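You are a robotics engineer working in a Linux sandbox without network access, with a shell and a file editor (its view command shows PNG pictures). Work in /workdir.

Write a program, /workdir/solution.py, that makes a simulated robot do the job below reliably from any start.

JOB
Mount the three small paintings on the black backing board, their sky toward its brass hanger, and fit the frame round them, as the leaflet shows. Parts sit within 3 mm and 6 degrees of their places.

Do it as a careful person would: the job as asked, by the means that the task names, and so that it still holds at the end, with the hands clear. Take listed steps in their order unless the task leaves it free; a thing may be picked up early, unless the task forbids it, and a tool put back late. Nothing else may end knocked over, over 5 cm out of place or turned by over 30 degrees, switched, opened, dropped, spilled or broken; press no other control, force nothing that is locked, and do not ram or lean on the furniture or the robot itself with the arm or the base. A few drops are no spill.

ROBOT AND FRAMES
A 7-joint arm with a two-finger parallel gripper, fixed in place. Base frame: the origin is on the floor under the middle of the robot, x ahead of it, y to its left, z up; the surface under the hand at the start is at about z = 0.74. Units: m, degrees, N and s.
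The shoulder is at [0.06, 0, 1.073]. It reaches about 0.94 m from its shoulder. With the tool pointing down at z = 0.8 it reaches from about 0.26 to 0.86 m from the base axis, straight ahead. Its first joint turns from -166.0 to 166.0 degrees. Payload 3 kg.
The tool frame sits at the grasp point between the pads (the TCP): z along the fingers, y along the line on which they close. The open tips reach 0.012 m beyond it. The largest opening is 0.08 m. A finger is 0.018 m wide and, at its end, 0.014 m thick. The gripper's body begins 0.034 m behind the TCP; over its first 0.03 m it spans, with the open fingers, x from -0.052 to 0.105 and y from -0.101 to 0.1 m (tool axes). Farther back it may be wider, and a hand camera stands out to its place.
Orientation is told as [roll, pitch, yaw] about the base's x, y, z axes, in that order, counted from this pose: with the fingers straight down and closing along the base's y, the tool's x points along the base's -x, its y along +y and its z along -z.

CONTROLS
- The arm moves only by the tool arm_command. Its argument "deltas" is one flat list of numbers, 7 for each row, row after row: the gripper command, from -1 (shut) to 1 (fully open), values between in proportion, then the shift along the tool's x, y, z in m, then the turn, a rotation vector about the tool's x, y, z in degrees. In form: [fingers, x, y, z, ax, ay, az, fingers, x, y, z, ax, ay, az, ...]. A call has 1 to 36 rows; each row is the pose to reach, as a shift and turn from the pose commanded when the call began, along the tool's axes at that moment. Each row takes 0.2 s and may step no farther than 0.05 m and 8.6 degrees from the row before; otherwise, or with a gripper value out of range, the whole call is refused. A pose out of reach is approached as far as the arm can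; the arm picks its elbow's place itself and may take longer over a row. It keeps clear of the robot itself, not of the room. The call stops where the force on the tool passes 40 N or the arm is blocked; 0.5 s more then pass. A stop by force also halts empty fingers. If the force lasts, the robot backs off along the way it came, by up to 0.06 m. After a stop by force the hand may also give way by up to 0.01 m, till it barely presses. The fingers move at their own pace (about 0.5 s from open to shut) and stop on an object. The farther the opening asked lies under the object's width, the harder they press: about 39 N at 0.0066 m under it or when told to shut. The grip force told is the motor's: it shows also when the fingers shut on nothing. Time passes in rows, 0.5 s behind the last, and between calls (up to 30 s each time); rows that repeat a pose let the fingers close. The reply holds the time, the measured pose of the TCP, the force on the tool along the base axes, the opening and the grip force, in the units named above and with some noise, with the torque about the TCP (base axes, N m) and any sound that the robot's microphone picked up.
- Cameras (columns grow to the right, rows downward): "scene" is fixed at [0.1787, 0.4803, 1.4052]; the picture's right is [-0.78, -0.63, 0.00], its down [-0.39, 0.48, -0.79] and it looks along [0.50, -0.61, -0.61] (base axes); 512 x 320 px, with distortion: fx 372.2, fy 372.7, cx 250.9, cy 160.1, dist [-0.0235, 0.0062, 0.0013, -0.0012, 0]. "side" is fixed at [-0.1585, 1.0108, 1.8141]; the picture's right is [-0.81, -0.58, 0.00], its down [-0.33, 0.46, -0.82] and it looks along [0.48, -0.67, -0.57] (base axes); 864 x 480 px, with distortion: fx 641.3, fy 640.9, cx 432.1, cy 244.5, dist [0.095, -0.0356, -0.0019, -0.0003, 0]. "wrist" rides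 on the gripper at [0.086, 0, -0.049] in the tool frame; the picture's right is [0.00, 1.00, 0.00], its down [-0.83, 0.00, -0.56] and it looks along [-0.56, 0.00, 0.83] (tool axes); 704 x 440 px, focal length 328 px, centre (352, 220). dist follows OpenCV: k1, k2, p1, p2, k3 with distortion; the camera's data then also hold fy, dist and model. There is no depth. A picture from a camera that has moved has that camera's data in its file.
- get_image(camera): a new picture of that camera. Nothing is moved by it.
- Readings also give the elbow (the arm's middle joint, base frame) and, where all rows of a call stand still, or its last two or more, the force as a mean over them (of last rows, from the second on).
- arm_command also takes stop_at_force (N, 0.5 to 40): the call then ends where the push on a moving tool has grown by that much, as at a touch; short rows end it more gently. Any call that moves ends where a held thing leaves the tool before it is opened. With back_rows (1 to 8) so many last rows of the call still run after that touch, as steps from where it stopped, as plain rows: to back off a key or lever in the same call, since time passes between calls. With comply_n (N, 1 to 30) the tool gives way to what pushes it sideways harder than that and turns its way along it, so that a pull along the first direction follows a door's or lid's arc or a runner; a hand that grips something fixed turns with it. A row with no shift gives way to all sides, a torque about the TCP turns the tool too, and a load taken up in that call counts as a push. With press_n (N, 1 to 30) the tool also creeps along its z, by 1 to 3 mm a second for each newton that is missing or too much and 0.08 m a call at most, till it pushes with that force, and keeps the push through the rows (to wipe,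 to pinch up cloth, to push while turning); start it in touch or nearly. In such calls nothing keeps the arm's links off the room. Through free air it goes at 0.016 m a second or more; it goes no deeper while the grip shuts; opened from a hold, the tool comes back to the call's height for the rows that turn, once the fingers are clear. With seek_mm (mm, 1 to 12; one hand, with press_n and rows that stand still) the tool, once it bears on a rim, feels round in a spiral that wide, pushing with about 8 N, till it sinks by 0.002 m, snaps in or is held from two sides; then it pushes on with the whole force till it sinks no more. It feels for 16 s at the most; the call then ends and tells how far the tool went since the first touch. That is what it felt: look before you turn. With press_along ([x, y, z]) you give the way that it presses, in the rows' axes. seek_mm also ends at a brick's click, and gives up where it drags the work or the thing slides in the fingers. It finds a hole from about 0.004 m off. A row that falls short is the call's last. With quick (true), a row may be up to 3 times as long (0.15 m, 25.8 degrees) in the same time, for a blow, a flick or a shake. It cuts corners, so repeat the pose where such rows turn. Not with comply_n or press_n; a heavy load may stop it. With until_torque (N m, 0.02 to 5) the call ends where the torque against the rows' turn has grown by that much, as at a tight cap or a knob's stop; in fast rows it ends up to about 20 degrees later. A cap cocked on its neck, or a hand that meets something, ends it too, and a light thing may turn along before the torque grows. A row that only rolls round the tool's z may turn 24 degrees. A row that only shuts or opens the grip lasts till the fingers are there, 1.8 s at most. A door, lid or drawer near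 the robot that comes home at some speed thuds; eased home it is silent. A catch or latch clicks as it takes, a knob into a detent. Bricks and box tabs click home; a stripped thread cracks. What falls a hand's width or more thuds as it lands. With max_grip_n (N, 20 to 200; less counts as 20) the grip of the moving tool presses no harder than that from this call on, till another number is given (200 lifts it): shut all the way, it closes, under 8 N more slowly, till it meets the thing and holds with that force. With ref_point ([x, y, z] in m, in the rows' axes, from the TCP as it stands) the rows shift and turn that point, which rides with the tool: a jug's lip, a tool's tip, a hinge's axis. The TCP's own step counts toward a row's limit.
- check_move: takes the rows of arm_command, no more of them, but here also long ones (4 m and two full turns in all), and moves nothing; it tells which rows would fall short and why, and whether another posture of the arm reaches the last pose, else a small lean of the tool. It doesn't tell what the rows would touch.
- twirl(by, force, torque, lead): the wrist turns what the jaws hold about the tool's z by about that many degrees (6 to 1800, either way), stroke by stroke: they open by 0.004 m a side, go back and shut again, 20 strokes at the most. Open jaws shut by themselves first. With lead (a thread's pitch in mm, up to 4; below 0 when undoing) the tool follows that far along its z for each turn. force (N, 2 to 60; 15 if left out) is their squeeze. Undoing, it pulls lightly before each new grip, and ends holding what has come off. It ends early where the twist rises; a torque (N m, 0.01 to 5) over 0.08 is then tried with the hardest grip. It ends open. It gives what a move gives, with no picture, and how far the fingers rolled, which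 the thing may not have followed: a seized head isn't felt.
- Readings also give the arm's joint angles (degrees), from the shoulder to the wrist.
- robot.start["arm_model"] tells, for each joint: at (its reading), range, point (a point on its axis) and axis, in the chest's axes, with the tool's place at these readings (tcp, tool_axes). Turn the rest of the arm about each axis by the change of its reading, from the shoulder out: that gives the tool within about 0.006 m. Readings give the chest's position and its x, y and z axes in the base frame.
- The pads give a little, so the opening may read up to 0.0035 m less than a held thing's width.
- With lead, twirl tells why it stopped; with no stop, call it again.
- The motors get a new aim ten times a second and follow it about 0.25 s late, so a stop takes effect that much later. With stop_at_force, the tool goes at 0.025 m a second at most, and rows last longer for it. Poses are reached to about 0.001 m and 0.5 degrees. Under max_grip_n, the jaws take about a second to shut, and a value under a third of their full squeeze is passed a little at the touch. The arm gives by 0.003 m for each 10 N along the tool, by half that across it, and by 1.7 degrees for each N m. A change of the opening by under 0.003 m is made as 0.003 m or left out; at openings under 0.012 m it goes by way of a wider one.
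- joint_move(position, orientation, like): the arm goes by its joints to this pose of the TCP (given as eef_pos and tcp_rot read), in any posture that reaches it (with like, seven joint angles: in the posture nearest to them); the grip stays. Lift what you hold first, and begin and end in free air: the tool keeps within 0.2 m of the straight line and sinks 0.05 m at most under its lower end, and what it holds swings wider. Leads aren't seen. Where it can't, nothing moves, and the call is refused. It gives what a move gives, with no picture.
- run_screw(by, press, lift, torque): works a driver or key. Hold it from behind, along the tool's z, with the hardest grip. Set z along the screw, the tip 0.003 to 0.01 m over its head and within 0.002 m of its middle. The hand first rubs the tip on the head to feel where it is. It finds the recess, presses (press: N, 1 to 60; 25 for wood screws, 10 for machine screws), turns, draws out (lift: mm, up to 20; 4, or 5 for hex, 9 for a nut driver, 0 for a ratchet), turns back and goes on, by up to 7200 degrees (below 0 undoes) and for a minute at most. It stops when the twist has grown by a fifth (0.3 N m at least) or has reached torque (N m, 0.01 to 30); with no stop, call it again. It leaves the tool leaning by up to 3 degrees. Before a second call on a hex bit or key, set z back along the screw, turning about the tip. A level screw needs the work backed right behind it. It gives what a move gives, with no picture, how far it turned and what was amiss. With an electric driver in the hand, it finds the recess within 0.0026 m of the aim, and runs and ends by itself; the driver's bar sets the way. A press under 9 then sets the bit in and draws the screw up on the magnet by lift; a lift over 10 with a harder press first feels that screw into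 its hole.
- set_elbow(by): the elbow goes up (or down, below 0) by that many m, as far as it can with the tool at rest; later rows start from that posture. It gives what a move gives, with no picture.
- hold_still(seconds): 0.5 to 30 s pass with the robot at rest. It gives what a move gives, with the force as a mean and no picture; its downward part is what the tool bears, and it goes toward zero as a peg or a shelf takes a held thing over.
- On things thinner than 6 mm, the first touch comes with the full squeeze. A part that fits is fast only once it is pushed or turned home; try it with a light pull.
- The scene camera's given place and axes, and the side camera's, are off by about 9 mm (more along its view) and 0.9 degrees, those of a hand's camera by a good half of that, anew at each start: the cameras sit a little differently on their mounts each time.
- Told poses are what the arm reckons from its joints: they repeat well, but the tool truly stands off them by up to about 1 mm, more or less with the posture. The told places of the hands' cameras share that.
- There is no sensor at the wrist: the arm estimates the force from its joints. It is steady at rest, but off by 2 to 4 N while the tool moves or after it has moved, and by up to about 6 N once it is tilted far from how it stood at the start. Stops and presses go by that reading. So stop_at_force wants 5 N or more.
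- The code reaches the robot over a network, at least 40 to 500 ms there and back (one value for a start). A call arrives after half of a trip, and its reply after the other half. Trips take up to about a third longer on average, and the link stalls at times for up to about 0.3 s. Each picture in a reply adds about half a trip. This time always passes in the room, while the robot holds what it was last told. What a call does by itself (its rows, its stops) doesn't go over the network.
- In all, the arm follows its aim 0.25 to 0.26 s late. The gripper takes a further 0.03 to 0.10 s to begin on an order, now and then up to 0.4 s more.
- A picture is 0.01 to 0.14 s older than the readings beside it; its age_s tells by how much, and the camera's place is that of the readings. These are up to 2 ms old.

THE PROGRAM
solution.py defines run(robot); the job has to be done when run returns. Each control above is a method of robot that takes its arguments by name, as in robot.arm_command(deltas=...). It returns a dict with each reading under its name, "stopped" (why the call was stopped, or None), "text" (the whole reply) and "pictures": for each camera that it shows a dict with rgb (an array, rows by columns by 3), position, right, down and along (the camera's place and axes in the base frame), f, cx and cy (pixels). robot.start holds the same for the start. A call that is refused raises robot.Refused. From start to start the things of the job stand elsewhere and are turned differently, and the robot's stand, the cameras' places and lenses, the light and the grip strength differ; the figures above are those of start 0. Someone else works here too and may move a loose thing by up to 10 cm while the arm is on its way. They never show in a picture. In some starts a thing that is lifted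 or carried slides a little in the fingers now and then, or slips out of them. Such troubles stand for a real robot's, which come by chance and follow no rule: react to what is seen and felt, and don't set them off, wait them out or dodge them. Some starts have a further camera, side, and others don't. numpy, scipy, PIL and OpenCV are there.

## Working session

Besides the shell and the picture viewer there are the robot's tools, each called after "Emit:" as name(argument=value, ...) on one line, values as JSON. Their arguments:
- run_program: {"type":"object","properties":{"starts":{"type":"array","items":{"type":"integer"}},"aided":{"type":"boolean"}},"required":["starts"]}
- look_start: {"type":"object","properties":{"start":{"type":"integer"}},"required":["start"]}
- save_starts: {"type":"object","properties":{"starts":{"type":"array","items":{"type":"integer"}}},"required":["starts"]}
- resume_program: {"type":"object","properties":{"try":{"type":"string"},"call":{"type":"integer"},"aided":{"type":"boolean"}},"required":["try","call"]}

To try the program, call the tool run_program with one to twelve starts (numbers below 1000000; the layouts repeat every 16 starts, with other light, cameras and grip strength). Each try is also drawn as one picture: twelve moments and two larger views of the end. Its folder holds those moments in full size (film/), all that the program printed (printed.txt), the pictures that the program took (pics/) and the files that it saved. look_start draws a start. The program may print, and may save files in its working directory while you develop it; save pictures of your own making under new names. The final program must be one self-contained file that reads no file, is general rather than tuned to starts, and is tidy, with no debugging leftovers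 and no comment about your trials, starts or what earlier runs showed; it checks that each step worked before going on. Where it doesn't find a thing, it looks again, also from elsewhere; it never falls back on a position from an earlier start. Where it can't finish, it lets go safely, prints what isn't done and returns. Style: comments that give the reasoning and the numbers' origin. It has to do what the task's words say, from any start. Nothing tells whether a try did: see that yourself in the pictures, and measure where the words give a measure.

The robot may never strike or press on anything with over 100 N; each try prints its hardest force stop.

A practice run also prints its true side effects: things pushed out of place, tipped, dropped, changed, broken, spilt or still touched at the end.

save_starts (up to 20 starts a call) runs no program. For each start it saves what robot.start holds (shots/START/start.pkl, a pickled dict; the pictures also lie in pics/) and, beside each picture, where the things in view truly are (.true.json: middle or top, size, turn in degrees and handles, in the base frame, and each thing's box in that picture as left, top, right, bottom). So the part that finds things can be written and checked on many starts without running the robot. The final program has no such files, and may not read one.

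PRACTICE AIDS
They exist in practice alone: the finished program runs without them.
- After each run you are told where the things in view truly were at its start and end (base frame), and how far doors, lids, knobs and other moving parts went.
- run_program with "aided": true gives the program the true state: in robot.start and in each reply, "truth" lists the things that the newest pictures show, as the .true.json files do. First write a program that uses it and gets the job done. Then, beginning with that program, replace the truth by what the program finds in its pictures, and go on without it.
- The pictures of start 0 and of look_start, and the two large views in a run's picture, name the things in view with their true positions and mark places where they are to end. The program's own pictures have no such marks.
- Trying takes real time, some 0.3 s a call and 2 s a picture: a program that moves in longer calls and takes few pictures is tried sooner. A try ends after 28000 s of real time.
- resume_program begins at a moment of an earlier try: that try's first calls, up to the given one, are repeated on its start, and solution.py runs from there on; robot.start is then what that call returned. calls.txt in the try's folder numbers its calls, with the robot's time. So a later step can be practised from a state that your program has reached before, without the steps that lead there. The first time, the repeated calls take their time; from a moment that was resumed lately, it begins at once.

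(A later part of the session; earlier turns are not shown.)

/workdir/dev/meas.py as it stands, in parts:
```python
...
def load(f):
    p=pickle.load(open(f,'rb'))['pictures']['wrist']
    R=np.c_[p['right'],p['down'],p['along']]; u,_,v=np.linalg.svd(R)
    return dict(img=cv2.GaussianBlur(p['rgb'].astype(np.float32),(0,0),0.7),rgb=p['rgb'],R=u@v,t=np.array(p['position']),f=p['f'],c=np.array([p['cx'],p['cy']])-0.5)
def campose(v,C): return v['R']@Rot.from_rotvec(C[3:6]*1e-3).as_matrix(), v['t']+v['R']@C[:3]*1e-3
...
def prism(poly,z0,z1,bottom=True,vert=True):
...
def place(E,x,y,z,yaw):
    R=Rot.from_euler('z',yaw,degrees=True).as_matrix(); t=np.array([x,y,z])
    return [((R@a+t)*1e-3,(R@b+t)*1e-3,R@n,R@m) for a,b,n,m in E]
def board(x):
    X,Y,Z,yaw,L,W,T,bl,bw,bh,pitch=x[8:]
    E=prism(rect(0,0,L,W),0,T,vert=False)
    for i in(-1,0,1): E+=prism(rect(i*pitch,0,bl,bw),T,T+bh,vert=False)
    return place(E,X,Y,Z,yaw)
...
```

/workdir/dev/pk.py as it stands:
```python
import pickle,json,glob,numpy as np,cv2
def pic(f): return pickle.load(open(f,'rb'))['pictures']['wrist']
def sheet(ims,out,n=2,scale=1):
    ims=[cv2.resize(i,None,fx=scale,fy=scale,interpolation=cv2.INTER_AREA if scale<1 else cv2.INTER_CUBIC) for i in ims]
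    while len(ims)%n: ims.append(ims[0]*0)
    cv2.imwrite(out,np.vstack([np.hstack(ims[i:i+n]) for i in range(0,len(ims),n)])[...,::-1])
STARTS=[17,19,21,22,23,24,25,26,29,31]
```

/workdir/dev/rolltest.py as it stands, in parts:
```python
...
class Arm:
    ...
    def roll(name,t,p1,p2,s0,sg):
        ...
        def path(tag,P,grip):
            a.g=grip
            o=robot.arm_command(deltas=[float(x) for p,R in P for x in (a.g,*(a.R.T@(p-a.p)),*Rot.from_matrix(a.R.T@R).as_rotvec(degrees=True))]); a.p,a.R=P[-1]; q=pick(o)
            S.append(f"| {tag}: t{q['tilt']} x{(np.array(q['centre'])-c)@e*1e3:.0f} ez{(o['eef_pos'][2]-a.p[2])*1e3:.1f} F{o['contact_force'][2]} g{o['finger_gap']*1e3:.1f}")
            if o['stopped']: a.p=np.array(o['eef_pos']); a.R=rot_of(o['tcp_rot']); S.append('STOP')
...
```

View /tmp/a.png

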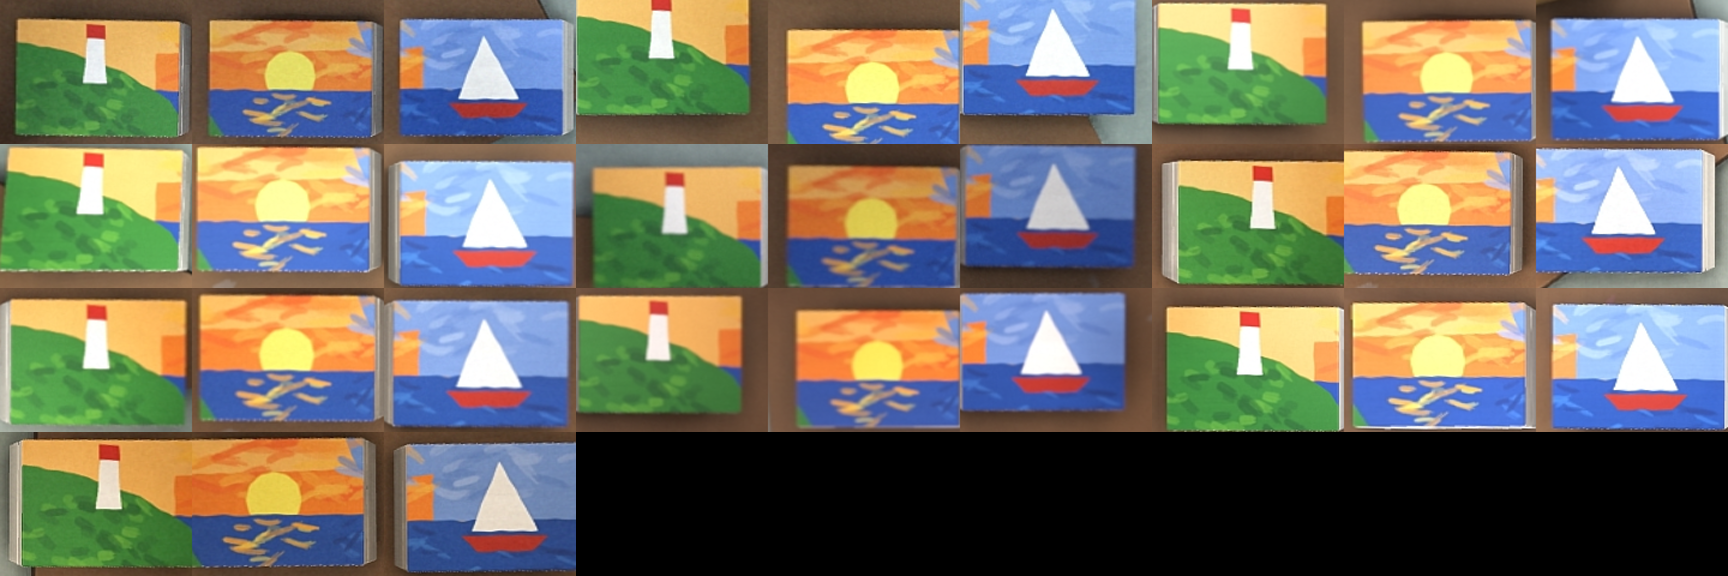

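```bash
mkdir -p /workdir/src; cd /workdir; cat > src/a_geometry.py <<'E'
"""Mount three paintings on a backing board and fit the frame round them.

All measuring is done with the wrist camera. Each thing is a small model of convex solids:
a colour pattern finds it roughly, and a fit of its edges gives its pose to a few tenths of
a millimetre. The camera's own mounting is first calibrated on the backing board. Each part
is measured again in the fingers, in the same picture as the board, before it is lowered.

Poses are 4 x 4 matrices in the base frame. Lengths are in metres, angles in degrees.
"""
import itertools

import cv2
import numpy as np
from scipy.spatial.transform import Rotation

MM = 0.001
TABLE = 0.74  # height of the table top, from the job sheet


# --------------------------------------------------------------------------- poses

def shift(x=0.0, y=0.0, z=0.0):
    pose = np.eye(4)
    pose[:3, 3] = x, y, z
    return pose


def turn(axes, angles):
    pose = np.eye(4)
    pose[:3, :3] = Rotation.from_euler(axes, angles, degrees=True).as_matrix()
    return pose


def flat(x, y, z, yaw):
    return shift(x, y, z) @ turn("z", yaw)


def twist(step):
    """The pose for a shift (m) and a rotation vector (rad)."""
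    pose = shift(*step[:3])
    pose[:3, :3] = Rotation.from_rotvec(step[3:]).as_matrix()
    return pose


def untwist(pose):
    return np.r_[pose[:3, 3], Rotation.from_matrix(pose[:3, :3]).as_rotvec()]


def apart(a, b):
    """Distance and angle between two poses."""
    step = untwist(inv(a) @ b)
    return np.linalg.norm(step[:3]), np.degrees(np.linalg.norm(step[3:]))


def carry(pose, points):
    return points @ pose[:3, :3].T + pose[:3, 3]


def yaw_of(pose):
    return np.degrees(np.arctan2(pose[1, 0], pose[0, 0]))


def tilt_of(pose):
    return np.degrees(np.arccos(np.clip(pose[2, 2], -1, 1)))


def grid(xs, ys, zs):
    return np.array(list(itertools.product(xs, ys, zs)), float)


inv = np.linalg.inv
DOWN = np.diag([-1.0, 1.0, -1.0, 1.0])  # the tool's axes at roll = pitch = yaw = 0


# --------------------------------------------------------------------------- models

class Solid:
    """An upright convex prism. `top` and `side` name the colour cues of its faces."""

    def __init__(self, outline, low, high, top, side):
        outline = np.array(outline, float) * MM
        along = np.roll(outline, -1, axis=0) - outline
        walls = np.c_[along[:, 1], -along[:, 0], np.zeros(len(along))]
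        walls /= np.linalg.norm(walls, axis=1, keepdims=True)
        foot = np.c_[outline, np.full(len(outline), low * MM)]
        head = np.c_[outline, np.full(len(outline), high * MM)]
        up = np.array([0.0, 0.0, 1.0])
        self.corners = np.r_[foot, head]
        self.normals = np.r_[walls, [up, -up]]
        self.offsets = np.r_[(walls * foot).sum(1), high * MM, -low * MM]
        self.edges = []  # two ends, then the normal and the cue of the face on either side
        for i, wall in enumerate(walls):
            j = (i + 1) % len(walls)
            self.edges += [(head[i], head[j], up, top, wall, side),
                           (foot[i], foot[j], -up, side, wall, side),
                           (foot[j], head[j], wall, side, walls[j], side)]

    def holds(self, points, margin):
        return (points @ self.normals.T < self.offsets + margin).all(-1)

    def hides(self, eye, points):
        """Whether the line of sight to each point passes through the solid."""
        rate = (points - eye) @ self.normals.T
        room = self.offsets - 0.3 * MM - self.normals @ eye  # shrunk: its own edges stay visible
        at = room / np.where(np.abs(rate) < 1e-9, 1e-9, rate)
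        enter = np.where(rate <= -1e-9, at, 0).max(1)
        leave = np.where(rate > -1e-9, at, 1).min(1)
        return enter < np.minimum(leave, 1)


class Model:
    """A rigid thing: its solids, points along their edges, and its colour pattern.

    The pattern is a list of (x, y, z, cue, weight) in mm; a negative weight forbids the cue.
    """

    def __init__(self, name, solids, pattern, edges=None):
        self.name, self.solids, self.pattern = name, solids, pattern
        rows = []
        for a, b, *faces in edges or [edge for solid in solids for edge in solid.edges]:
            length = np.linalg.norm(b - a)
            # Corners are rounded and blurred, so the points keep 2.5 mm from them. The square
            # root keeps long edges from outvoting the short ones that fix the lengthwise place.
            if length > 10 * MM:
                for s in np.linspace(2.5 * MM, length - 2.5 * MM, int(1.5 * np.sqrt(length / MM))):
                    rows.append((a + (b - a) * s / length, (b - a) / length, *faces))
        self.points, self.tangents, normal_a, cue_a, normal_b, cue_b = map(np.array, zip(*rows))
        self.normals = np.stack([normal_a, normal_b], 1)
        self.cues = np.array([[CUES.index(a), CUES.index(b)] for a, b in zip(cue_a, cue_b)])
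        self.corners = np.concatenate([solid.corners for solid in solids])


def box(x, y, length, width):
    return [(x - length / 2, y - width / 2), (x + length / 2, y - width / 2),
            (x + length / 2, y + width / 2), (x - length / 2, y + width / 2)]


CUES = ["wood", "gilt", "paint", "grey", "black", "tray", "table", "paper",
        "green", "warm", "sky", "sea"]

# Sizes (mm) are those of the edges as the camera sees them; rounding makes them some 0.5 mm
# less than the parts' full sizes. A model's origin is the middle of its underside. Its +y
# points to the hanger (board), the sky (painting) or the gilt inner side (moulding).
PLATE_TOP = 9 * MM
BLOCKS = (-76.2, 0.0, 76.2)
PEGS = [(x * sx, y * sy) for x, y in ((127, 18), (85, 41)) for sx in (-1, 1) for sy in (-1, 1)]
PEG_TOP = 18 * MM


def board_model():
    plate = Solid(box(0, 0, 273.8, 101.8), 0.2, 8.5, "black", "black")
    blocks = [Solid(box(x, 0, 44, 24), 8.5, 15.1, "wood", "wood") for x in BLOCKS]
    pattern = [(x, y, 9, "black", 1) for x in range(-120, 121, 20) for y in (-30, 30)]
    pattern += [(x, 0, 9, "black", 2) for x in (-115, -38, 38, 115)]
    pattern += [(x + dx, 0, 15, "wood", 2) for x in BLOCKS for dx in (-14, 0, 14)]
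    pattern += [(x, y, 9, "black", -1) for x in range(-120, 121, 40) for y in (-62, 62)]
    pattern += [(x, 62, 3, "wood", 3) for x in (-7, 7)]  # the brass hanger
    return Model("backing board", [plate] + blocks, pattern)


def painting_model(name, rows):
    """`rows` is the picture in 10 mm cells, sky first: green, warm, light and dark blue."""
    cue = {"g": "green", "o": "warm", "l": "sky", "d": "sea"}
    pattern = [(10 * i - 30, 20 - 10 * j, 16, cue[cell], 1)
               for j, row in enumerate(rows) for i, cell in enumerate(row) if cell in cue]
    model = Model(name, [Solid(box(0, 0, 69.5, 49.5), 0.5, 15.9, "paint", "grey")], pattern)
    model.length, model.width, model.height = 70 * MM, 50 * MM, 16 * MM
    return model


def moulding_model(name, length):
    outer, inner = length / 2 - 0.5, length / 2 - 20
    body = Solid([(-outer, -9.9), (outer, -9.9), (inner, 9.9), (-inner, 9.9)], 0.4, 25.7,
                 "wood", "wood")
    up = np.array([0.0, 0.0, 1.0])
    gilt_edge = (np.array([-inner, 3.4, 25.7]) * MM, np.array([inner, 3.4, 25.7]) * MM,
                 up, "wood", up, "gilt")
    xs = np.linspace(-inner, inner, 9)
    pattern = [(x, y, 24, "wood", 1) for x in xs for y in (-6, 0, 6)]
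    pattern += [(x, y, 24, "wood", -0.4) for x in xs for y in (-22, 22)]
    pattern += [(s * (inner + 8), 0, 24, "wood", 1) for s in (-1, 1)]
    pattern += [(s * (outer + d), 0, 24, "wood", -1) for s in (-1, 1) for d in (5, 15)]
    model = Model(name, [body], pattern, body.edges + [gilt_edge])
    model.length, model.width, model.height = length * MM, 20 * MM, 26 * MM
    return model


BOARD = board_model()
LIGHTHOUSE = painting_model("lighthouse painting",
                            ["ooo.ooo", "gg..ooo", "ggg..oo", "gggggg.", "ggggggg"])
SUNSET = painting_model("sunset painting",
                        ["oooooo.", "oooooo.", "ooooooo", "dd...dd", "dd...dd"])
BOAT = painting_model("sailing boat painting",
                      ["lllllll", ".ll.lll", "oll..ll", "dd...dd", "dd...dd"])
LONG = moulding_model("long moulding", 273)
SHORT = moulding_model("short moulding", 101)
PAINTINGS = (LIGHTHOUSE, SUNSET, BOAT)

# The leaflet's steps in their order, each with the part's seat on the board.
STEPS = [(model, flat(x * MM, y * MM, PLATE_TOP, yaw)) for model, x, y, yaw in (
    (LIGHTHOUSE, BLOCKS[0], 0, 0), (SUNSET, BLOCKS[1], 0, 0), (BOAT, BLOCKS[2], 0, 0),
    (LONG, 0, 41, 180), (LONG, 0, -41, 0), (SHORT, -127, 0, -90), (SHORT, 127, 0, 90))]


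E
cat > src/b_vision.py <<'E'
# --------------------------------------------------------------------------- pictures

def ramp(value, zero, one):
    return np.clip((value - zero) / (one - zero), 0, 1)


def colour_cues(rgb):
    """How well (0 to 1) each pixel fits each cue; `rgb` is 1, 1, 1 on the bare table.

    Ratios of the channels hardly change with light and shade. In u = log(R/G), v = log(G/B)
    the tray lies at (0.47, 0.29), a moulding's top at (0.36, 0.52), its sides at (0.46, 0.78),
    the gilt at (0.28, 0.89), and white or grey things at (0.07, -0.05).
    """
    log = np.log(rgb + 0.01)
    u, v, bright = log[..., 0] - log[..., 1], log[..., 1] - log[..., 2], rgb.max(-1)
    neutral = ramp(np.hypot(u - 0.04, v + 0.02), 0.25, 0.15)
    yellowish = ramp(v - 0.6 * u, 0.10, 0.20) * ramp(u, -0.05, 0.08) * ramp(bright, 0.12, 0.2)
    cue = {
        "wood": yellowish * ramp(u, 0.80, 0.65),
        "gilt": yellowish * ramp(v - 1.5 * u, 0.1, 0.3),
        "grey": neutral * ramp(bright, 0.2, 0.35),
        "black": ramp(bright, 0.60, 0.45) * ramp(np.hypot(u - 0.04, v + 0.02), 0.35, 0.2),
        "tray": ramp(u, 0.25, 0.35) * ramp(v - 0.6 * u, 0.18, 0.08) * ramp(v, 0.05, 0.15),
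        "table": ramp(np.hypot(u, v), 0.16, 0.08) * ramp(bright, 0.35, 0.5),
        "paper": neutral * ramp(u, 0.03, 0.07) * ramp(bright, 0.7, 0.9),
        "green": ramp(u, -0.15, -0.3) * ramp(v, 0.15, 0.3),
        "warm": ramp(v - 0.6 * u, 0.10, 0.20) * ramp(u, 0.0, 0.1) * ramp(bright, 0.7, 0.9),
        "sky": ramp(v, -0.15, -0.25) * ramp(v, -0.75, -0.6) * ramp(u, 0.1, 0.0),
        "sea": ramp(v, -0.5, -0.65) * ramp(u, -0.1, -0.25),
    }
    cue["paint"] = np.minimum(cue["green"] + cue["warm"] + cue["sky"] + cue["sea"], 1)
    return np.stack([cue[name] for name in CUES], -1).astype(np.float32)


def finger_corners(gap, side):
    """A finger in the tool frame: 18 x 14 mm at its tip, thicker toward the gripper's body."""
    corners = np.r_[grid((-9, 9), (0, 14), (12,)), grid((-11, 11), (0, 27), (-34,))] * MM
    return (corners + (0, gap / 2, 0)) * (1, side, 1)


def pose_of_picture(picture):
    axes = np.c_[picture["right"], picture["down"], picture["along"]]
    pose = shift(*picture["position"])
    pose[:3, :3] = Rotation.from_matrix(axes).as_matrix()
    return pose


class Camera:
    """What is common to all wrist pictures: the mounting and the colour of the table."""

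    def __init__(self, picture, tool):
        self.told_mount = inv(tool) @ pose_of_picture(picture)
        self.error = np.eye(4)  # from the told pose to the true one; set by calibrate()
        self.table = None

    def balance(self, picture):
        """The table fills most of a wide view, so the median is its colour."""
        self.table = np.median(picture["rgb"].reshape(-1, 3), axis=0).astype(np.float32)


class View:
    """One wrist picture."""

    def __init__(self, camera, picture, gap):
        self.camera, self.focal = camera, picture["f"]
        self.centre = np.array([picture["cx"], picture["cy"]]) - 0.5  # pixel centres at integers
        self.told = pose_of_picture(picture)
        self.tool = self.told @ inv(camera.told_mount)
        self.rgb = cv2.GaussianBlur(picture["rgb"].astype(np.float32), (0, 0), 0.7) / camera.table
        self.cues = colour_cues(self.rgb)
        self.open = np.zeros(self.rgb.shape[:2], np.float32)  # 1 where no finger is in the way
        self.open[3:-3, 3:-3] = 1
        for side in (-1, 1):
            self.open[self.outline(carry(self.tool, finger_corners(gap, side)), 6)] = 0

    @property
    def pose(self):
        return self.told @ self.camera.error

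    def pixels(self, points):
        seen = carry(inv(self.pose), points)
        depth = np.maximum(seen[..., 2:], 0.005)  # what lies behind lands far outside the picture
        return (seen[..., :2] / depth * self.focal + self.centre).astype(np.float32)

    def outline(self, points, grow=0):
        """The mask of the points' convex hull, grown by so many pixels."""
        hull = np.round(cv2.convexHull(self.pixels(points)) * 8).astype(np.int32)
        mask = cv2.fillConvexPoly(np.zeros(self.open.shape, np.uint8), hull, 1, shift=3)
        if grow:
            cv2.polylines(mask, [hull], True, 1, 2 * grow, shift=3)
        return mask > 0

    def cue(self, name):
        return np.ascontiguousarray(self.cues[..., CUES.index(name)])

    def clear_of(self, things):
        """1 where neither a finger nor one of the (model, pose) things is in the picture."""
        mask = self.open.copy()
        for model, pose in things:
            for solid in model.solids:
                mask[self.outline(carry(pose, solid.corners), 1)] = 0
        return mask


def sample(image, pixels):
    flat_pixels = pixels.reshape(len(pixels), -1, 2).astype(np.float32)
    values = cv2.remap(image, flat_pixels, None, cv2.INTER_LINEAR)
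    return values.reshape(pixels.shape[:-1] + image.shape[2:])


# --------------------------------------------------------------------------- finding

def search(views, pattern, area, floor, known=(), count=1, cell=4 * MM, turn_step=5):
    """The best places for a colour pattern in area = (x0, x1, y0, y1), as (score, flat pose).

    The pictures are mapped onto level planes, in which the pattern is tried at every cell and
    turn. A perfect match scores 1. The `known` things are left out of the pictures.
    """
    pad = int(max(np.hypot(x, y) for x, y, *_ in pattern) * MM / cell) + 1
    xs = np.arange(area[0] - pad * cell, area[1] + pad * cell, cell)
    ys = np.arange(area[2] - pad * cell, area[3] + pad * cell, cell)
    masks = [view.clear_of(known) for view in views]
    plans = {}
    for z, cue in {mark[2:4] for mark in pattern}:
        plane = np.stack(np.meshgrid(xs, ys, floor + z * MM, indexing="ij"), -1)[:, :, 0]
        total, seen = 0, 1e-3
        for view, mask in zip(views, masks):
            pixels = view.pixels(plane)
            total = total + sample(view.cue(cue) * mask, pixels)
            seen = seen + sample(mask, pixels)
        plans[z, cue] = total / seen
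    nx, ny = len(xs) - 2 * pad, len(ys) - 2 * pad
    best, best_yaw = np.full((nx, ny), -1e3), np.zeros((nx, ny))
    places = np.array([(x, y, 0) for x, y, *_ in pattern]) * MM / cell
    for yaw in np.arange(0, 360, turn_step):
        score = np.zeros((nx, ny), np.float32)
        cells = np.round(carry(turn("z", yaw), places)).astype(int) + pad
        for (i, j, _), (_, _, z, cue, weight) in zip(cells, pattern):
            score += weight * plans[z, cue][i:i + nx, j:j + ny]
        best_yaw[score > best] = yaw
        best = np.maximum(best, score)
    best /= sum(max(mark[4], 0) for mark in pattern)
    found, near = [], int(20 * MM / cell)
    for _ in range(count):
        i, j = np.unravel_index(best.argmax(), best.shape)
        found.append((best[i, j], flat(xs[i + pad], ys[j + pad], floor, best_yaw[i, j])))
        best[max(i - near, 0):i + near + 1, max(j - near, 0):j + near + 1] = -1e3
    return found


def find_edges(view, model, pose, others, radius, creases):
    """Look for the model's edges within `radius` (m) of where `pose` puts them.

    Returns the model's points in view, the pixels found, the edges' normals in the picture,
    and which of the points met an edge at all.
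    """
    eye = view.pose[:3, 3]
    sight = carry(inv(pose), eye) - model.points
    distance = np.linalg.norm(sight, axis=1)
    facing = np.einsum("nfk,nk->nf", model.normals, sight) / distance[:, None]
    front = facing.argmax(1)
    # A face seen at a grazing angle is a sliver: of its two edges only the outline is used.
    outline = facing.min(1) < 0
    use = np.where(outline, facing.max(1) > 0.02, creases & (facing.min(1) > 0.2))
    points = carry(pose, model.points)
    pixels = view.pixels(points)
    use &= sample(view.open, pixels) > 0.99
    for other, other_pose in [(model, pose), *others]:
        back = inv(other_pose)
        for solid in other.solids:
            use &= ~solid.hides(carry(back, eye), carry(back, points))
    along = view.pixels(carry(pose, model.points + MM * model.tangents)) - pixels
    scale = view.focal / distance  # pixels per metre
    use &= np.linalg.norm(along, axis=1) > 0.25 * scale * MM
    if not use.any():
        return np.zeros((0, 3)), np.zeros((0, 2)), np.zeros((0, 2)), np.zeros(0, bool)

    index = np.flatnonzero(use)
    pixels, along, front, outline = pixels[use], along[use], front[use], outline[use]
    along /= np.linalg.norm(along, axis=1, keepdims=True)
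    normal = np.c_[-along[:, 1], along[:, 0]]
    # Point the normal away from the face that is turned most to the camera.
    inward = np.where(np.all(model.normals[index, 0] == model.normals[index, 1], 1)[:, None],
                      (0, -1, 0), -model.normals[index, 1 - front])
    face = model.normals[index, front]
    inward = inward - face * (inward * face).sum(1, keepdims=True)
    inward = view.pixels(carry(pose, model.points[index] + MM * inward)) - pixels
    normal *= -np.sign((inward * normal).sum(1, keepdims=True) + 1e-9)

    reach = max(2.0, radius * np.median(scale[use]))
    offsets = np.arange(-np.ceil(reach) - 2, np.ceil(reach) + 2.1, 0.5)
    line = pixels[:, None] + offsets[:, None] * normal[:, None]
    colour = np.mean([sample(view.rgb, line + k * along[:, None]) for k in (-1.5, 0, 1.5)], 0)
    contrast = np.linalg.norm(colour[:, 6:-2] - colour[:, 2:-6], axis=-1)
    # An edge counts by its contrast, if the right colour lies inside it. On an outline it
    # counts less if the same colour lies outside too: that would be wood grain or a brush stroke.
    own = np.zeros(line.shape[:2], np.float32)
    for cue in np.unique(model.cues[index, front]):
        rows = model.cues[index, front] == cue
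        own[rows] = sample(view.cue(CUES[cue]), line[rows])
    inside, outside = own[:, :-8], own[:, 8:]
    offsets = offsets[4:-4]
    merit = np.sqrt(contrast) * (0.1 + inside) * (1 - 0.7 * outside * outline[:, None])
    merit *= np.exp(-0.5 * (offsets / reach) ** 2) * (sample(view.open, line)[:, 4:-4] > 0.99)
    peak = np.zeros_like(merit, bool)
    peak[:, 1:-1] = (contrast[:, 1:-1] >= contrast[:, :-2]) & (contrast[:, 1:-1] > contrast[:, 2:])
    at = np.clip((merit * peak).argmax(1), 1, len(offsets) - 2)
    rows = np.arange(len(index))
    before, top, after = (contrast[rows, at + k] for k in (-1, 0, 1))
    met = peak[rows, at] & (top > 0.04) & (inside[rows, at] > 0.2)  # the grain is about 0.02
    offset = offsets[at] + 0.25 * (before - after) / np.minimum(before - 2 * top + after, -1e-6)
    return model.points[index], pixels + offset[:, None] * normal, normal, met


def slack(across, up, tilt, yaw):
    """How far (mm, degrees) a pose may be from its first guess, as standard deviations."""
    return np.r_[np.array([across, across, up]) * MM, np.radians([tilt, tilt, yaw])]


def fit(views, model, guess, spread, others=(), radius=8 * MM, calibrate=False):
    """Move the model until its edges lie on those in the pictures.

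    Returns the pose and the share of edge points that agree with it. With `calibrate`, the
    camera's mounting error is fitted along with the pose.
    """
    pose, camera = guess.copy(), views[0].camera
    firm = 1 / np.r_[spread, slack(10, 10, 1.5, 1.5) if calibrate else np.full(6, 1e-9)]
    error_before = camera.error
    level = np.kron(np.eye(2), guess[:3, :3])  # `spread` is meant in the base's axes
    radii = [radius]
    while radii[-1] > 0.7 * MM:
        radii.append(radii[-1] * 0.6)
    for radius in radii + radii[-1:]:
        edges = [find_edges(view, model, pose, others, radius, radius < 2.5 * MM) for view in views]
        for _ in range(4):
            slopes, misses, weights = [], [], []
            for view, (points, pixels, normal, met) in zip(views, edges):
                to_camera = inv(view.pose) @ pose
                seen = carry(to_camera, points)
                scale = view.focal / seen[:, 2]
                miss = ((seen[:, :2] * scale[:, None] + view.centre - pixels) * normal).sum(1)
                slope = scale[:, None] * np.c_[normal, -(normal * seen[:, :2]).sum(1) / seen[:, 2]]
                own = slope @ to_camera[:3, :3]
                slopes.append(np.c_[own, np.cross(points, own), -slope, np.cross(slope, seen)])
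                misses.append(np.where(met, miss, 99))
                weights.append(met / (1 + (miss / np.maximum(0.5, 0.35 * radius * scale)) ** 2))
            slope, miss, weight = map(np.concatenate, (slopes, misses, weights))
            prior = np.eye(12)
            prior[:6, :6] = level
            prior *= firm[:, None]
            off = np.r_[untwist(inv(guess) @ pose), untwist(inv(error_before) @ camera.error)]
            step = -np.linalg.solve((slope.T * weight) @ slope + prior.T @ prior,
                                    slope.T @ (weight * miss) + prior.T @ prior @ off)
            pose = pose @ twist(step[:6])
            if calibrate:
                camera.error = camera.error @ twist(step[6:])
    return pose, (np.abs(miss) < 1.0).sum() / max(len(miss), 20)


E
cat > dev/lib.py <<'E'
import sys,glob,pickle,json,time,types,numpy as np,cv2
sys.path.insert(0,'/workdir/dev')
from pk import pic,sheet,STARTS
src=''.join(open(f).read() for f in sorted(glob.glob('/workdir/src/[a-y]_*.py')))
open('/tmp/main.py','w').write(src)
sys.path.insert(0,'/tmp')
import importlib, main as S
from main import *
def newcam(s):
    p=pic(f'/workdir/runs/006_start{s}/first.pkl')
    tool=np.eye(4); al=np.array([-0.5605,0,0.8281]); M=shift(0.086,0,-0.049); M[:3,:3]=np.c_[[0,1,0],np.cross(al,[0,1,0]),al]
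    c=Camera(p,pose_of_picture(p)@inv(M)); c.balance(p); return c
def view(c,f,gap=0.08):
    p=pic(f); v=View(c,p,gap); v.raw=p['rgb']; return v
def draw(v,things,scale=2,im=None,dots=True,others=()):
    im=cv2.resize(v.raw,None,fx=scale,fy=scale,interpolation=cv2.INTER_CUBIC) if im is None else im
    for m,T in things:
        P,px,n,met=find_edges(v,m,T,[o for o in list(things)+list(others) if o[1] is not T],0.6*MM,True)
        if not len(P): continue
        uv=v.pixels(carry(T,P)); miss=((uv-px)*n).sum(1)
        for a,k,e in zip(uv,met,miss):
            cv2.circle(im,tuple(int(x) for x in ((a+.5)*scale-.5)*16),20,(0,255,0) if k and abs(e)<1 else (255,0,255),-1,cv2.LINE_AA,4)
    return im
def show(T): return f'({T[0,3]*1e3:.1f},{T[1,3]*1e3:.1f},{T[2,3]*1e3:.1f}) yaw {yaw_of(T):.1f} tilt {tilt_of(T):.1f}'
E
cat > /tmp/t1.py <<'E'
from lib import *
ims=[];E={}
for s in STARTS:
    d=json.load(open(f'runs/006_start{s}/data.json')); B=[t for t in d['truth'] if t['name']=='backing board'][0]
    c=newcam(s); v=view(c,f'runs/006_start{s}/first.pkl'); t0=time.time()
    (sc,T),(sc2,_)=search([v],BOARD.pattern,(.35,.9,-.5,.5),TABLE,count=2); t1=time.time()
    V=[view(c,f'runs/006_start{s}/cal{y}.pkl') for y in (-90,0,90,170)]
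    T1,q1=fit([v],BOARD,T,slack(20,5,1,10),radius=10*MM)
    T2,q=fit(V,BOARD,T1,slack(20,3,.3,5),radius=20*MM,calibrate=True)
    T2,q=fit(V+[v],BOARD,T2,slack(20,3,.3,5),radius=3*MM,calibrate=True)
    e=untwist(c.error); E[s]=c.error
    print(s,round(sc,2),round(sc2,2),show(T),round(q1,2),'->',show(T2@shift(0,.011,0)),round(q,2),B['centre'],B['yaw'],np.round(e[:3]*1e3,1),np.round(np.degrees(e[3:]),2),round(t1-t0,1),round(time.time()-t1,1))
    if s in(19,23): ims+=[draw(V[0],[(BOARD,T2)],1),draw(V[1],[(BOARD,T2)],1),(V[1].raw*(0.4+0.6*V[1].open[...,None])).astype(np.uint8)]
pickle.dump(E,open('dev/cal.pkl','wb'))
sheet(ims,'/tmp/a.png',3,.9)
E
PYTHONPATH=dev python /tmp/t1.py
```

```text
Traceback (most recent call last):
  File "/tmp/t1.py", line 1, in <module>
    from lib import *
  File "/workdir/dev/lib.py", line 1, in <module>
    import sys,glob,pickle,json,time,types,numpy as np,cv2
ModuleNotFoundError: No module named 'cv2'
```

View /tmp/a.png

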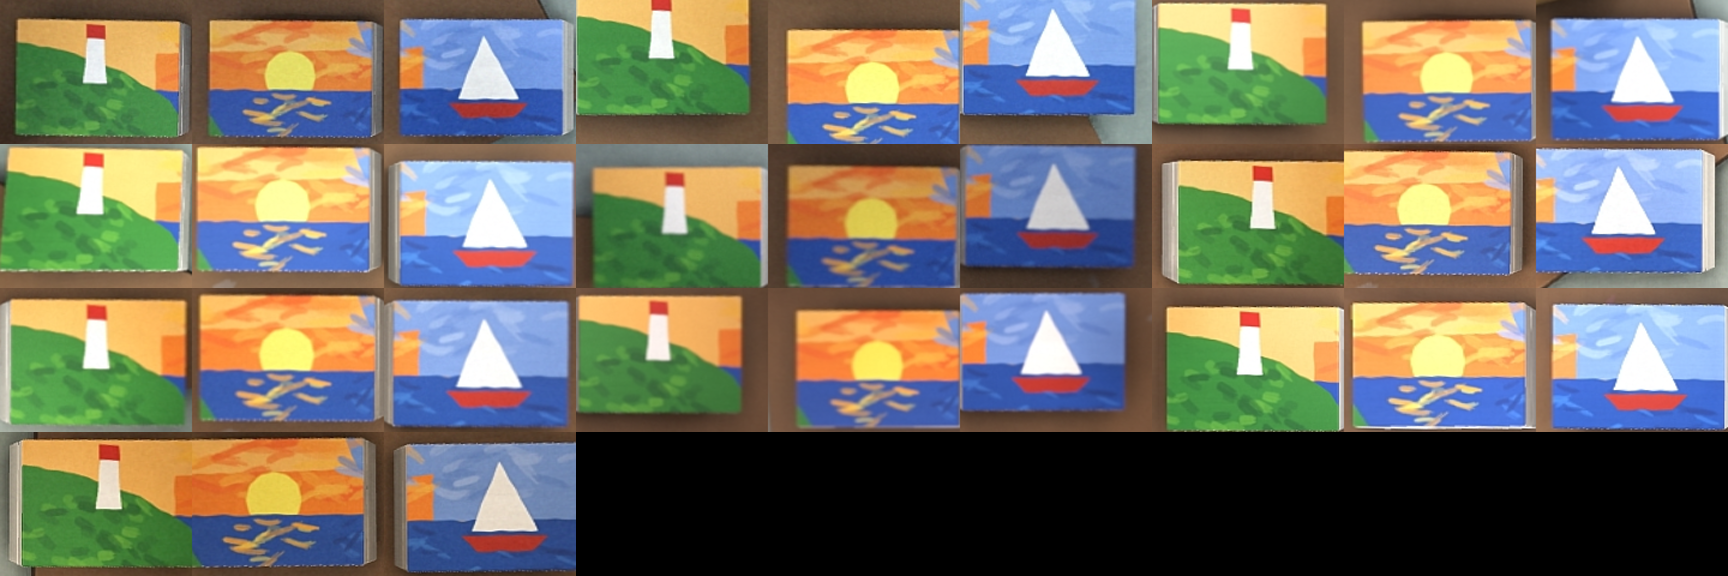

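```bash
cd /workdir; ls src dev /tmp/t1.py; cp /tmp/t1.py dev/t_cal.py; python dev/t_cal.py
```

```text
/tmp/t1.py

dev:
base0.py
collect.py
lib.py
meas.py
mont.py
pk.py
rolltest.py

src:
a_geometry.py
b_vision.py
17 0.87 0.57 (594.0,-140.0,740.0) yaw -90.0 tilt 0.0 0.83 -> (600.8,-144.7,740.3) yaw -89.7 tilt 0.2 0.79 [0.601, -0.144, 0.749] -90.0 [-2.9  1.5 -5.3] [ 0.29  0.21 -0.46] 0.1 0.5
19 0.92 0.61 (698.0,-72.0,740.0) yaw -90.0 tilt 0.0 0.76 -> (709.5,-80.3,740.8) yaw -90.1 tilt 0.1 0.73 [0.71, -0.08, 0.749] -90.0 [-7.9  1.7  6.2] [-0.13  0.04 -0.  ] 0.1 0.5
21 0.92 0.6 (702.0,-180.0,740.0) yaw -90.0 tilt 0.0 0.69 -> (710.0,-181.0,741.7) yaw -90.1 tilt 0.1 0.69 [0.71, -0.18, 0.749] -90.0 [-4.5  1.7  0.1] [-0.06  0.16  0.49] 0.1 0.4
22 0.89 0.58 (654.0,-136.0,740.0) yaw -90.0 tilt 0.0 0.69 -> (660.6,-129.7,743.8) yaw -90.0 tilt 0.2 0.71 [0.66, -0.13, 0.749] -90.0 [ 1.3 -0.9  1. ] [-0.17  0.26  0.22] 0.1 0.4
23 0.9 0.61 (602.0,176.0,740.0) yaw -90.0 tilt 0.0 0.89 -> (610.7,169.9,740.8) yaw -90.0 tilt 0.2 0.77 [0.61, 0.17, 0.749] -90.0 [-4.1  1.3  1.4] [-0.22 -0.19 -0.29] 0.1 0.4
24 0.94 0.64 (706.0,-188.0,740.0) yaw -90.0 tilt 0.0 0.73 -> (709.4,-179.8,741.5) yaw -89.7 tilt 0.2 0.72 [0.71, -0.18, 0.749] -90.0 [ 0.5 -5.6 -0.3] [ 0.05  0.52 -0.49] 0.1 0.4
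25 0.86 0.58 (614.0,-36.0,740.0) yaw 85.0 tilt 0.0 0.96 -> (600.0,-31.4,740.9) yaw 86.9 tilt 0.1 0.8 [0.6, -0.031, 0.749] 87.0 [-0.3 -0.9  6.9] [-0.06  0.28  0.02] 0.1 0.4
26 0.91 0.65 (594.0,176.0,740.0) yaw -90.0 tilt 0.0 0.89 -> (610.4,171.2,740.4) yaw -90.0 tilt 0.1 0.8 [0.61, 0.17, 0.749] -90.0 [-2.2  4.5 -2.4] [-0.28 -0.24 -0.05] 0.1 0.4
29 0.87 0.6 (582.0,164.0,740.0) yaw -95.0 tilt 0.0 0.88 -> (600.5,158.6,740.5) yaw -92.7 tilt 0.1 0.86 [0.601, 0.157, 0.749] -93.0 [-3.  -1.3  6.8] [-0.47  0.15  0.37] 0.1 0.4
31 0.81 0.53 (594.0,-76.0,740.0) yaw -90.0 tilt 0.0 0.72 -> (610.5,-78.4,740.6) yaw -89.7 tilt 0.2 0.69 [0.61, -0.08, 0.749] -90.0 [ 2.  -6.2  8. ] [-0.38 -0.4  -0.28] 0.1 0.4
```

View /tmp/a.png

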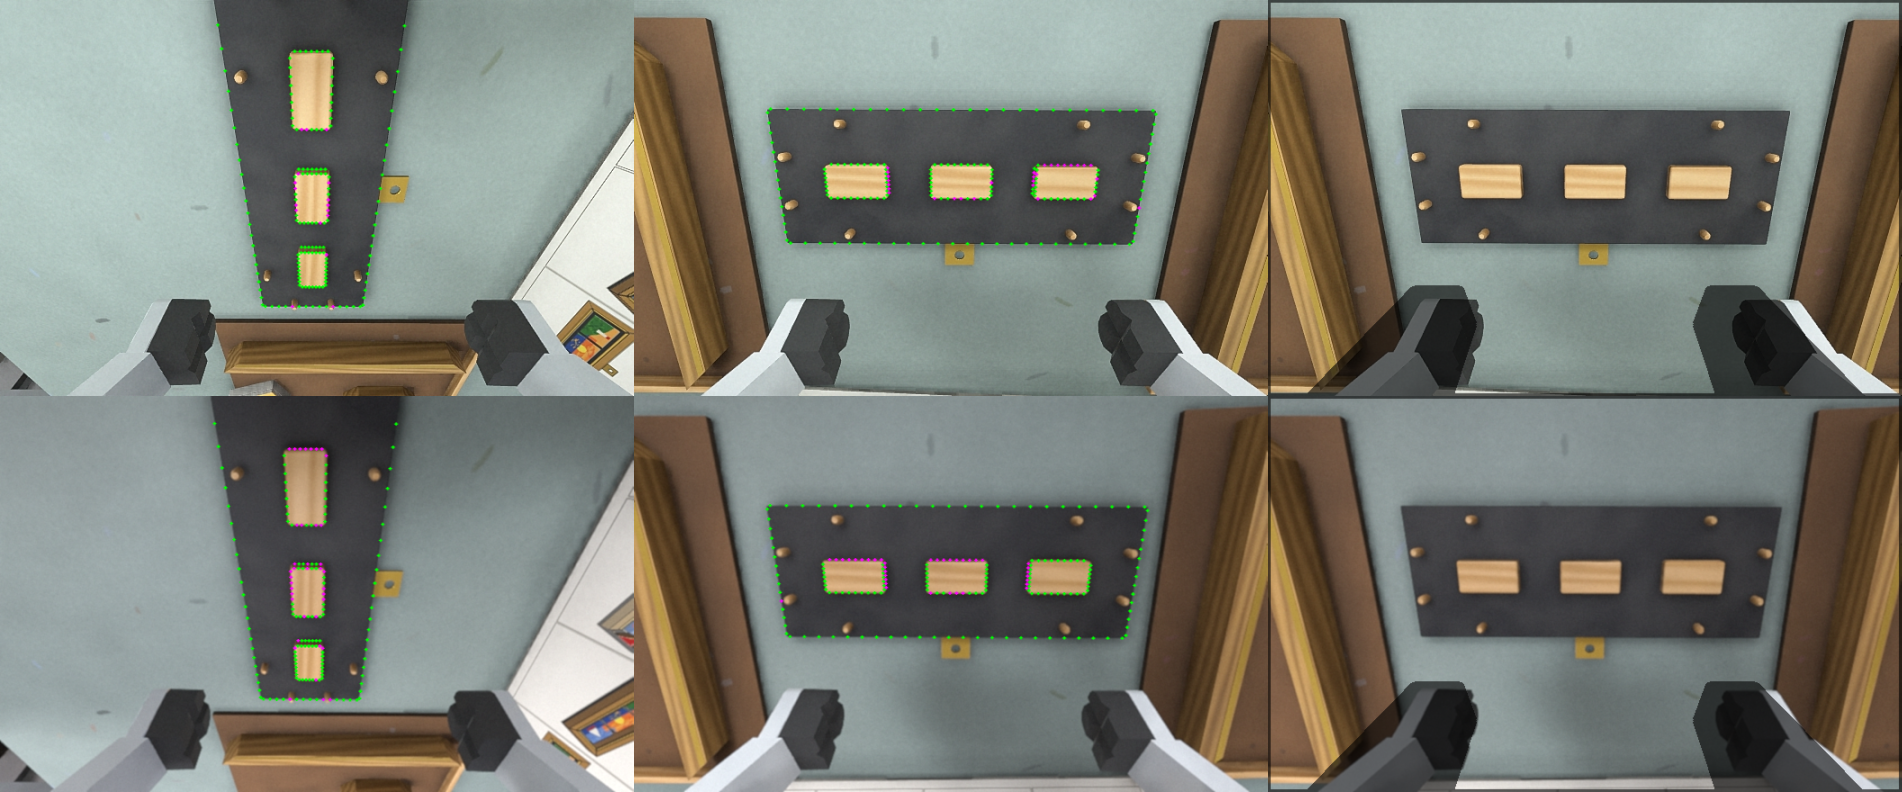

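```bash
cd /workdir; python - <<'E'
import re
s=open('src/a_geometry.py').read()
s=s.replace('''    def __init__(self, name, solids, pattern, edges=None):
        self.name, self.solids, self.pattern = name, solids, pattern
''','''    def __init__(self, name, solids, pattern, edges=None, creases=True):
        self.name, self.solids, self.pattern = name, solids, pattern
        self.creases = creases  # whether edges between two visible faces show in a picture
''')
s=s.replace('[plate] + blocks, pattern)','[plate] + blocks, pattern, creases=False)')
open('src/a_geometry.py','w').write(s)
s=open('src/b_vision.py').read()
s=s.replace("creases & (facing.min(1) > 0.2))","creases & model.creases & (facing.min(1) > 0.2))")
open('src/b_vision.py','w').write(s)
E
cat > dev/t_cal.py <<'E'
from lib import *
ims=[];E={}
def rms(V,T):
    o=[]
    for v in V:
        P,px,n,met=find_edges(v,BOARD,T,[],0.6*MM,True); e=((v.pixels(carry(T,P))-px)*n).sum(1)[met]; o.append(np.median(abs(e)))
    return np.round(o,2)
for s in STARTS:
    d=json.load(open(f'runs/006_start{s}/data.json')); B=[t for t in d['truth'] if t['name']=='backing board'][0]
    c=newcam(s); v=view(c,f'runs/006_start{s}/first.pkl'); t0=time.time()
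    (sc,T),=search([v],BOARD.pattern,(.35,.9,-.5,.5),TABLE)
    V=[view(c,f'runs/006_start{s}/cal{y}.pkl') for y in (-90,0,90,170)]
    T1,q1=fit([v],BOARD,T,slack(20,.02,.01,10),radius=10*MM)
    for sz,st in((.02,.01),(.02,.3),(3,.3)):
        T2,q=fit(V,BOARD,T1,slack(20,sz,st,5),radius=20*MM,calibrate=True)
        T2,q=fit(V+[v],BOARD,T2,slack(20,sz,st,5),radius=3*MM,calibrate=True)
        e=untwist(c.error); E.setdefault(s,c.error)
        print(s,show(T2@shift(0,.011,0)),round(q,2),np.round(e[:3]*1e3,1),np.round(np.degrees(e[3:]),2),rms(V+[v],T2))
pickle.dump(E,open('dev/cal.pkl','wb'))
E
python dev/t_cal.py; grep -h -i "go " runs/006_start22/printed.txt | head -3; cat runs/006_start22/calls.txt | head -30
```

```text
17 (600.8,-144.7,740.0) yaw -89.7 tilt 0.0 0.81 [-3.1  1.6 -5. ] [ 0.32  0.26 -0.52] [0.23 0.29 0.16 0.14 0.23]
17 (600.8,-144.8,740.0) yaw -89.7 tilt 0.1 0.81 [-3.1  1.6 -5. ] [ 0.32  0.26 -0.52] [0.22 0.29 0.14 0.14 0.23]
17 (600.8,-144.8,740.2) yaw -89.7 tilt 0.1 0.8 [-3.1  1.6 -5.2] [ 0.31  0.25 -0.5 ] [0.23 0.29 0.13 0.15 0.22]
19 (709.5,-80.3,740.0) yaw -90.1 tilt 0.0 0.77 [-7.9  1.5  6.8] [-0.12  0.04 -0.  ] [0.19 0.16 0.25 0.2  0.1 ]
19 (709.5,-80.3,740.0) yaw -90.1 tilt 0.1 0.77 [-7.9  1.4  6.9] [-0.12  0.04  0.01] [0.18 0.14 0.27 0.21 0.09]
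19 (709.5,-80.3,740.7) yaw -90.1 tilt 0.1 0.77 [-7.9  1.7  6.2] [-0.12  0.04  0.01] [0.16 0.17 0.26 0.15 0.09]
21 (710.0,-181.1,740.0) yaw -90.0 tilt 0.0 0.74 [-4.5  1.5  1.8] [0.03 0.16 0.43] [0.19 0.18 0.27 0.11 0.24]
21 (710.0,-181.1,740.0) yaw -90.0 tilt 0.1 0.74 [-4.4  1.5  1.8] [0.03 0.16 0.42] [0.19 0.21 0.26 0.08 0.24]
21 (710.0,-181.0,741.9) yaw -90.1 tilt 0.1 0.74 [-4.5  1.8  0. ] [-0.05  0.17  0.54] [0.17 0.13 0.15 0.09 0.21]
22 (660.5,-129.8,740.0) yaw -90.0 tilt 0.0 0.7 [ 1.3 -1.8  4.8] [-0.09  0.27  0.16] [0.4  0.25 0.33 0.18 0.14]
22 (660.4,-129.6,740.0) yaw -89.8 tilt 0.2 0.69 [ 1.3 -1.4  4.7] [-0.    0.27 -0.03] [0.41 0.25 0.28 0.21 0.2 ]
22 (660.6,-129.7,744.3) yaw -90.1 tilt 0.1 0.75 [ 1.3 -0.7  0.6] [-0.15  0.26  0.23] [0.24 0.18 0.31 0.19 0.19]
23 (610.7,170.0,740.0) yaw -90.1 tilt 0.0 0.77 [-4.   1.4  2.2] [-0.15 -0.22 -0.21] [0.35 0.14 0.15 0.16 0.17]
23 (610.7,169.9,740.0) yaw -90.0 tilt 0.2 0.77 [-4.   1.3  2.2] [-0.17 -0.22 -0.25] [0.29 0.16 0.16 0.16 0.18]
23 (610.7,169.9,741.1) yaw -90.0 tilt 0.2 0.76 [-4.   1.5  1.2] [-0.21 -0.21 -0.31] [0.29 0.15 0.16 0.13 0.2 ]
24 (709.4,-180.0,740.0) yaw -89.8 tilt 0.0 0.76 [ 0.5 -6.1  1.1] [ 0.05  0.52 -0.46] [0.25 0.3  0.19 0.11 0.22]
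24 (709.3,-179.9,740.0) yaw -89.7 tilt 0.1 0.77 [ 0.6 -6.1  1.1] [ 0.07  0.52 -0.49] [0.22 0.32 0.17 0.09 0.18]
24 (709.4,-179.8,741.7) yaw -89.7 tilt 0.2 0.75 [ 0.5 -5.5 -0.5] [ 0.06  0.53 -0.48] [0.16 0.18 0.29 0.11 0.19]
25 (600.0,-31.4,740.0) yaw 86.8 tilt 0.0 0.78 [-0.3 -1.1  7.7] [-0.04  0.27  0.09] [0.22 0.15 0.17 0.14 0.14]
25 (600.1,-31.5,740.0) yaw 86.8 tilt 0.1 0.78 [-0.3 -1.1  7.7] [-0.04  0.26  0.09] [0.2  0.15 0.15 0.16 0.14]
25 (600.1,-31.5,741.1) yaw 86.8 tilt 0.0 0.78 [-0.3 -0.7  6.7] [-0.04  0.26  0.1 ] [0.17 0.11 0.14 0.15 0.14]
26 (610.4,171.2,740.0) yaw -90.0 tilt 0.0 0.8 [-2.1  4.4 -2. ] [-0.27 -0.25 -0.06] [0.27 0.12 0.19 0.18 0.29]
26 (610.4,171.2,740.0) yaw -90.0 tilt 0.1 0.8 [-2.1  4.4 -2. ] [-0.26 -0.25 -0.04] [0.26 0.13 0.18 0.19 0.29]
26 (610.4,171.2,740.7) yaw -89.9 tilt 0.1 0.8 [-2.1  4.6 -2.6] [-0.28 -0.24 -0.09] [0.24 0.11 0.16 0.18 0.29]
29 (600.5,158.6,740.0) yaw -92.7 tilt 0.0 0.87 [-2.9 -1.4  7.3] [-0.45  0.13  0.42] [0.17 0.26 0.22 0.11 0.15]
29 (600.5,158.6,740.0) yaw -92.7 tilt 0.1 0.87 [-2.9 -1.4  7.2] [-0.45  0.14  0.41] [0.14 0.22 0.18 0.12 0.15]
29 (600.5,158.6,740.6) yaw -92.7 tilt 0.1 0.86 [-3.  -1.3  6.7] [-0.47  0.15  0.37] [0.12 0.2  0.2  0.13 0.15]
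31 (610.5,-78.3,740.0) yaw -89.7 tilt 0.0 0.69 [ 2.  -6.3  8.5] [-0.35 -0.39 -0.36] [0.16 0.27 0.16 0.08 0.21]
31 (610.5,-78.4,740.0) yaw -89.7 tilt 0.1 0.69 [ 2.  -6.4  8.5] [-0.36 -0.4  -0.33] [0.11 0.26 0.14 0.1  0.26]
31 (610.5,-78.4,740.7) yaw -89.8 tilt 0.1 0.69 [ 2.1 -6.1  7.9] [-0.37 -0.42 -0.2 ] [0.09 0.24 0.14 0.12 0.21]
1 1.9 s arm_command
2 2.0 s get_image
3 5.6 s arm_command
4 5.7 s get_image
5 9.7 s arm_command
6 9.8 s get_image
7 13.8 s arm_command
8 13.9 s get_image
9 17.3 s arm_command
10 17.4 s get_image
11 20.9 s arm_command
12 20.9 s get_image
13 24.0 s arm_command
14 24.1 s get_image
15 27.1 s arm_command
16 30.3 s arm_command
17 33.1 s arm_command
18 33.2 s get_image
19 34.6 s arm_command
20 34.7 s get_image
21 36.0 s arm_command
22 36.0 s get_image
23 38.9 s arm_command
24 39.0 s get_image
25 42.0 s arm_command
26 42.1 s get_image
27 43.3 s arm_command
28 43.4 s get_image
29 44.7 s arm_command
30 44.8 s get_image
```

```bash
cd /workdir; cat > /tmp/t.py <<'E'
import sys; sys.path.insert(0,'/workdir/dev')
from lib import *
ims=[]
for s in (22,31):
    c=newcam(s); c.error=pickle.load(open('dev/cal.pkl','rb'))[s]; v=view(c,f'runs/006_start{s}/first.pkl')
    (sc,T),=search([v],BOARD.pattern,(.35,.9,-.5,.5),TABLE)
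    V=[view(c,f'runs/006_start{s}/cal{y}.pkl') for y in (-90,0,90,170)]
    T,q=fit(V,BOARD,T,slack(20,.02,.01,5),radius=10*MM)
    for y,w in zip((-90,0,90,170),V):
        T1,q=fit([w],BOARD,T,slack(5,5,1,5),radius=2*MM)
        P,px,n,met=find_edges(w,BOARD,T1,[],0.6*MM,True); e=((w.pixels(carry(T1,P))-px)*n).sum(1)
        blk=(abs(P[:,1])<.02)&(abs(P[:,0])<.11)
        print(s,y,show(T1),round(q,2),pic(f'runs/006_start{s}/cal{y}.pkl')['age_s'],'met',met[blk].mean().round(2),met[~blk].mean().round(2),'mean e',e[met&blk].mean().round(2),e[met&~blk].mean().round(2))
        if y in(0,90): ims.append(draw(w,[(BOARD,T1)],2)[60:760,200:1200])
sheet(ims,'/tmp/a.png',2,.9)
E
python /tmp/t.py
```

```text
22 -90 (649.5,-130.6,740.7) yaw -90.0 tilt 0.6 0.97 0.102 met 0.97 0.97 mean e -0.07 0.04
22 0 (649.4,-129.6,739.9) yaw -90.0 tilt 0.2 0.79 0.115 met 0.88 0.99 mean e 0.45 -0.06
22 90 (649.6,-129.5,740.3) yaw -90.1 tilt 0.3 0.59 0.109 met 0.39 0.97 mean e 0.07 0.03
22 170 (649.4,-129.6,739.8) yaw -89.9 tilt 0.3 0.67 0.111 met 0.47 0.96 mean e 0.15 0.0
31 -90 (599.5,-78.6,740.1) yaw -89.7 tilt 0.1 0.7 0.03 met 0.77 0.66 mean e 0.2 -0.01
31 0 (599.4,-78.3,740.1) yaw -89.7 tilt 0.0 0.63 0.053 met 0.58 0.98 mean e 0.47 -0.06
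31 90 (599.5,-78.5,740.1) yaw -89.7 tilt 0.3 0.8 0.036 met 0.71 0.97 mean e 0.03 0.01
31 170 (599.4,-78.5,739.8) yaw -89.7 tilt 0.2 0.61 0.042 met 0.54 0.73 mean e 0.08 -0.03
```

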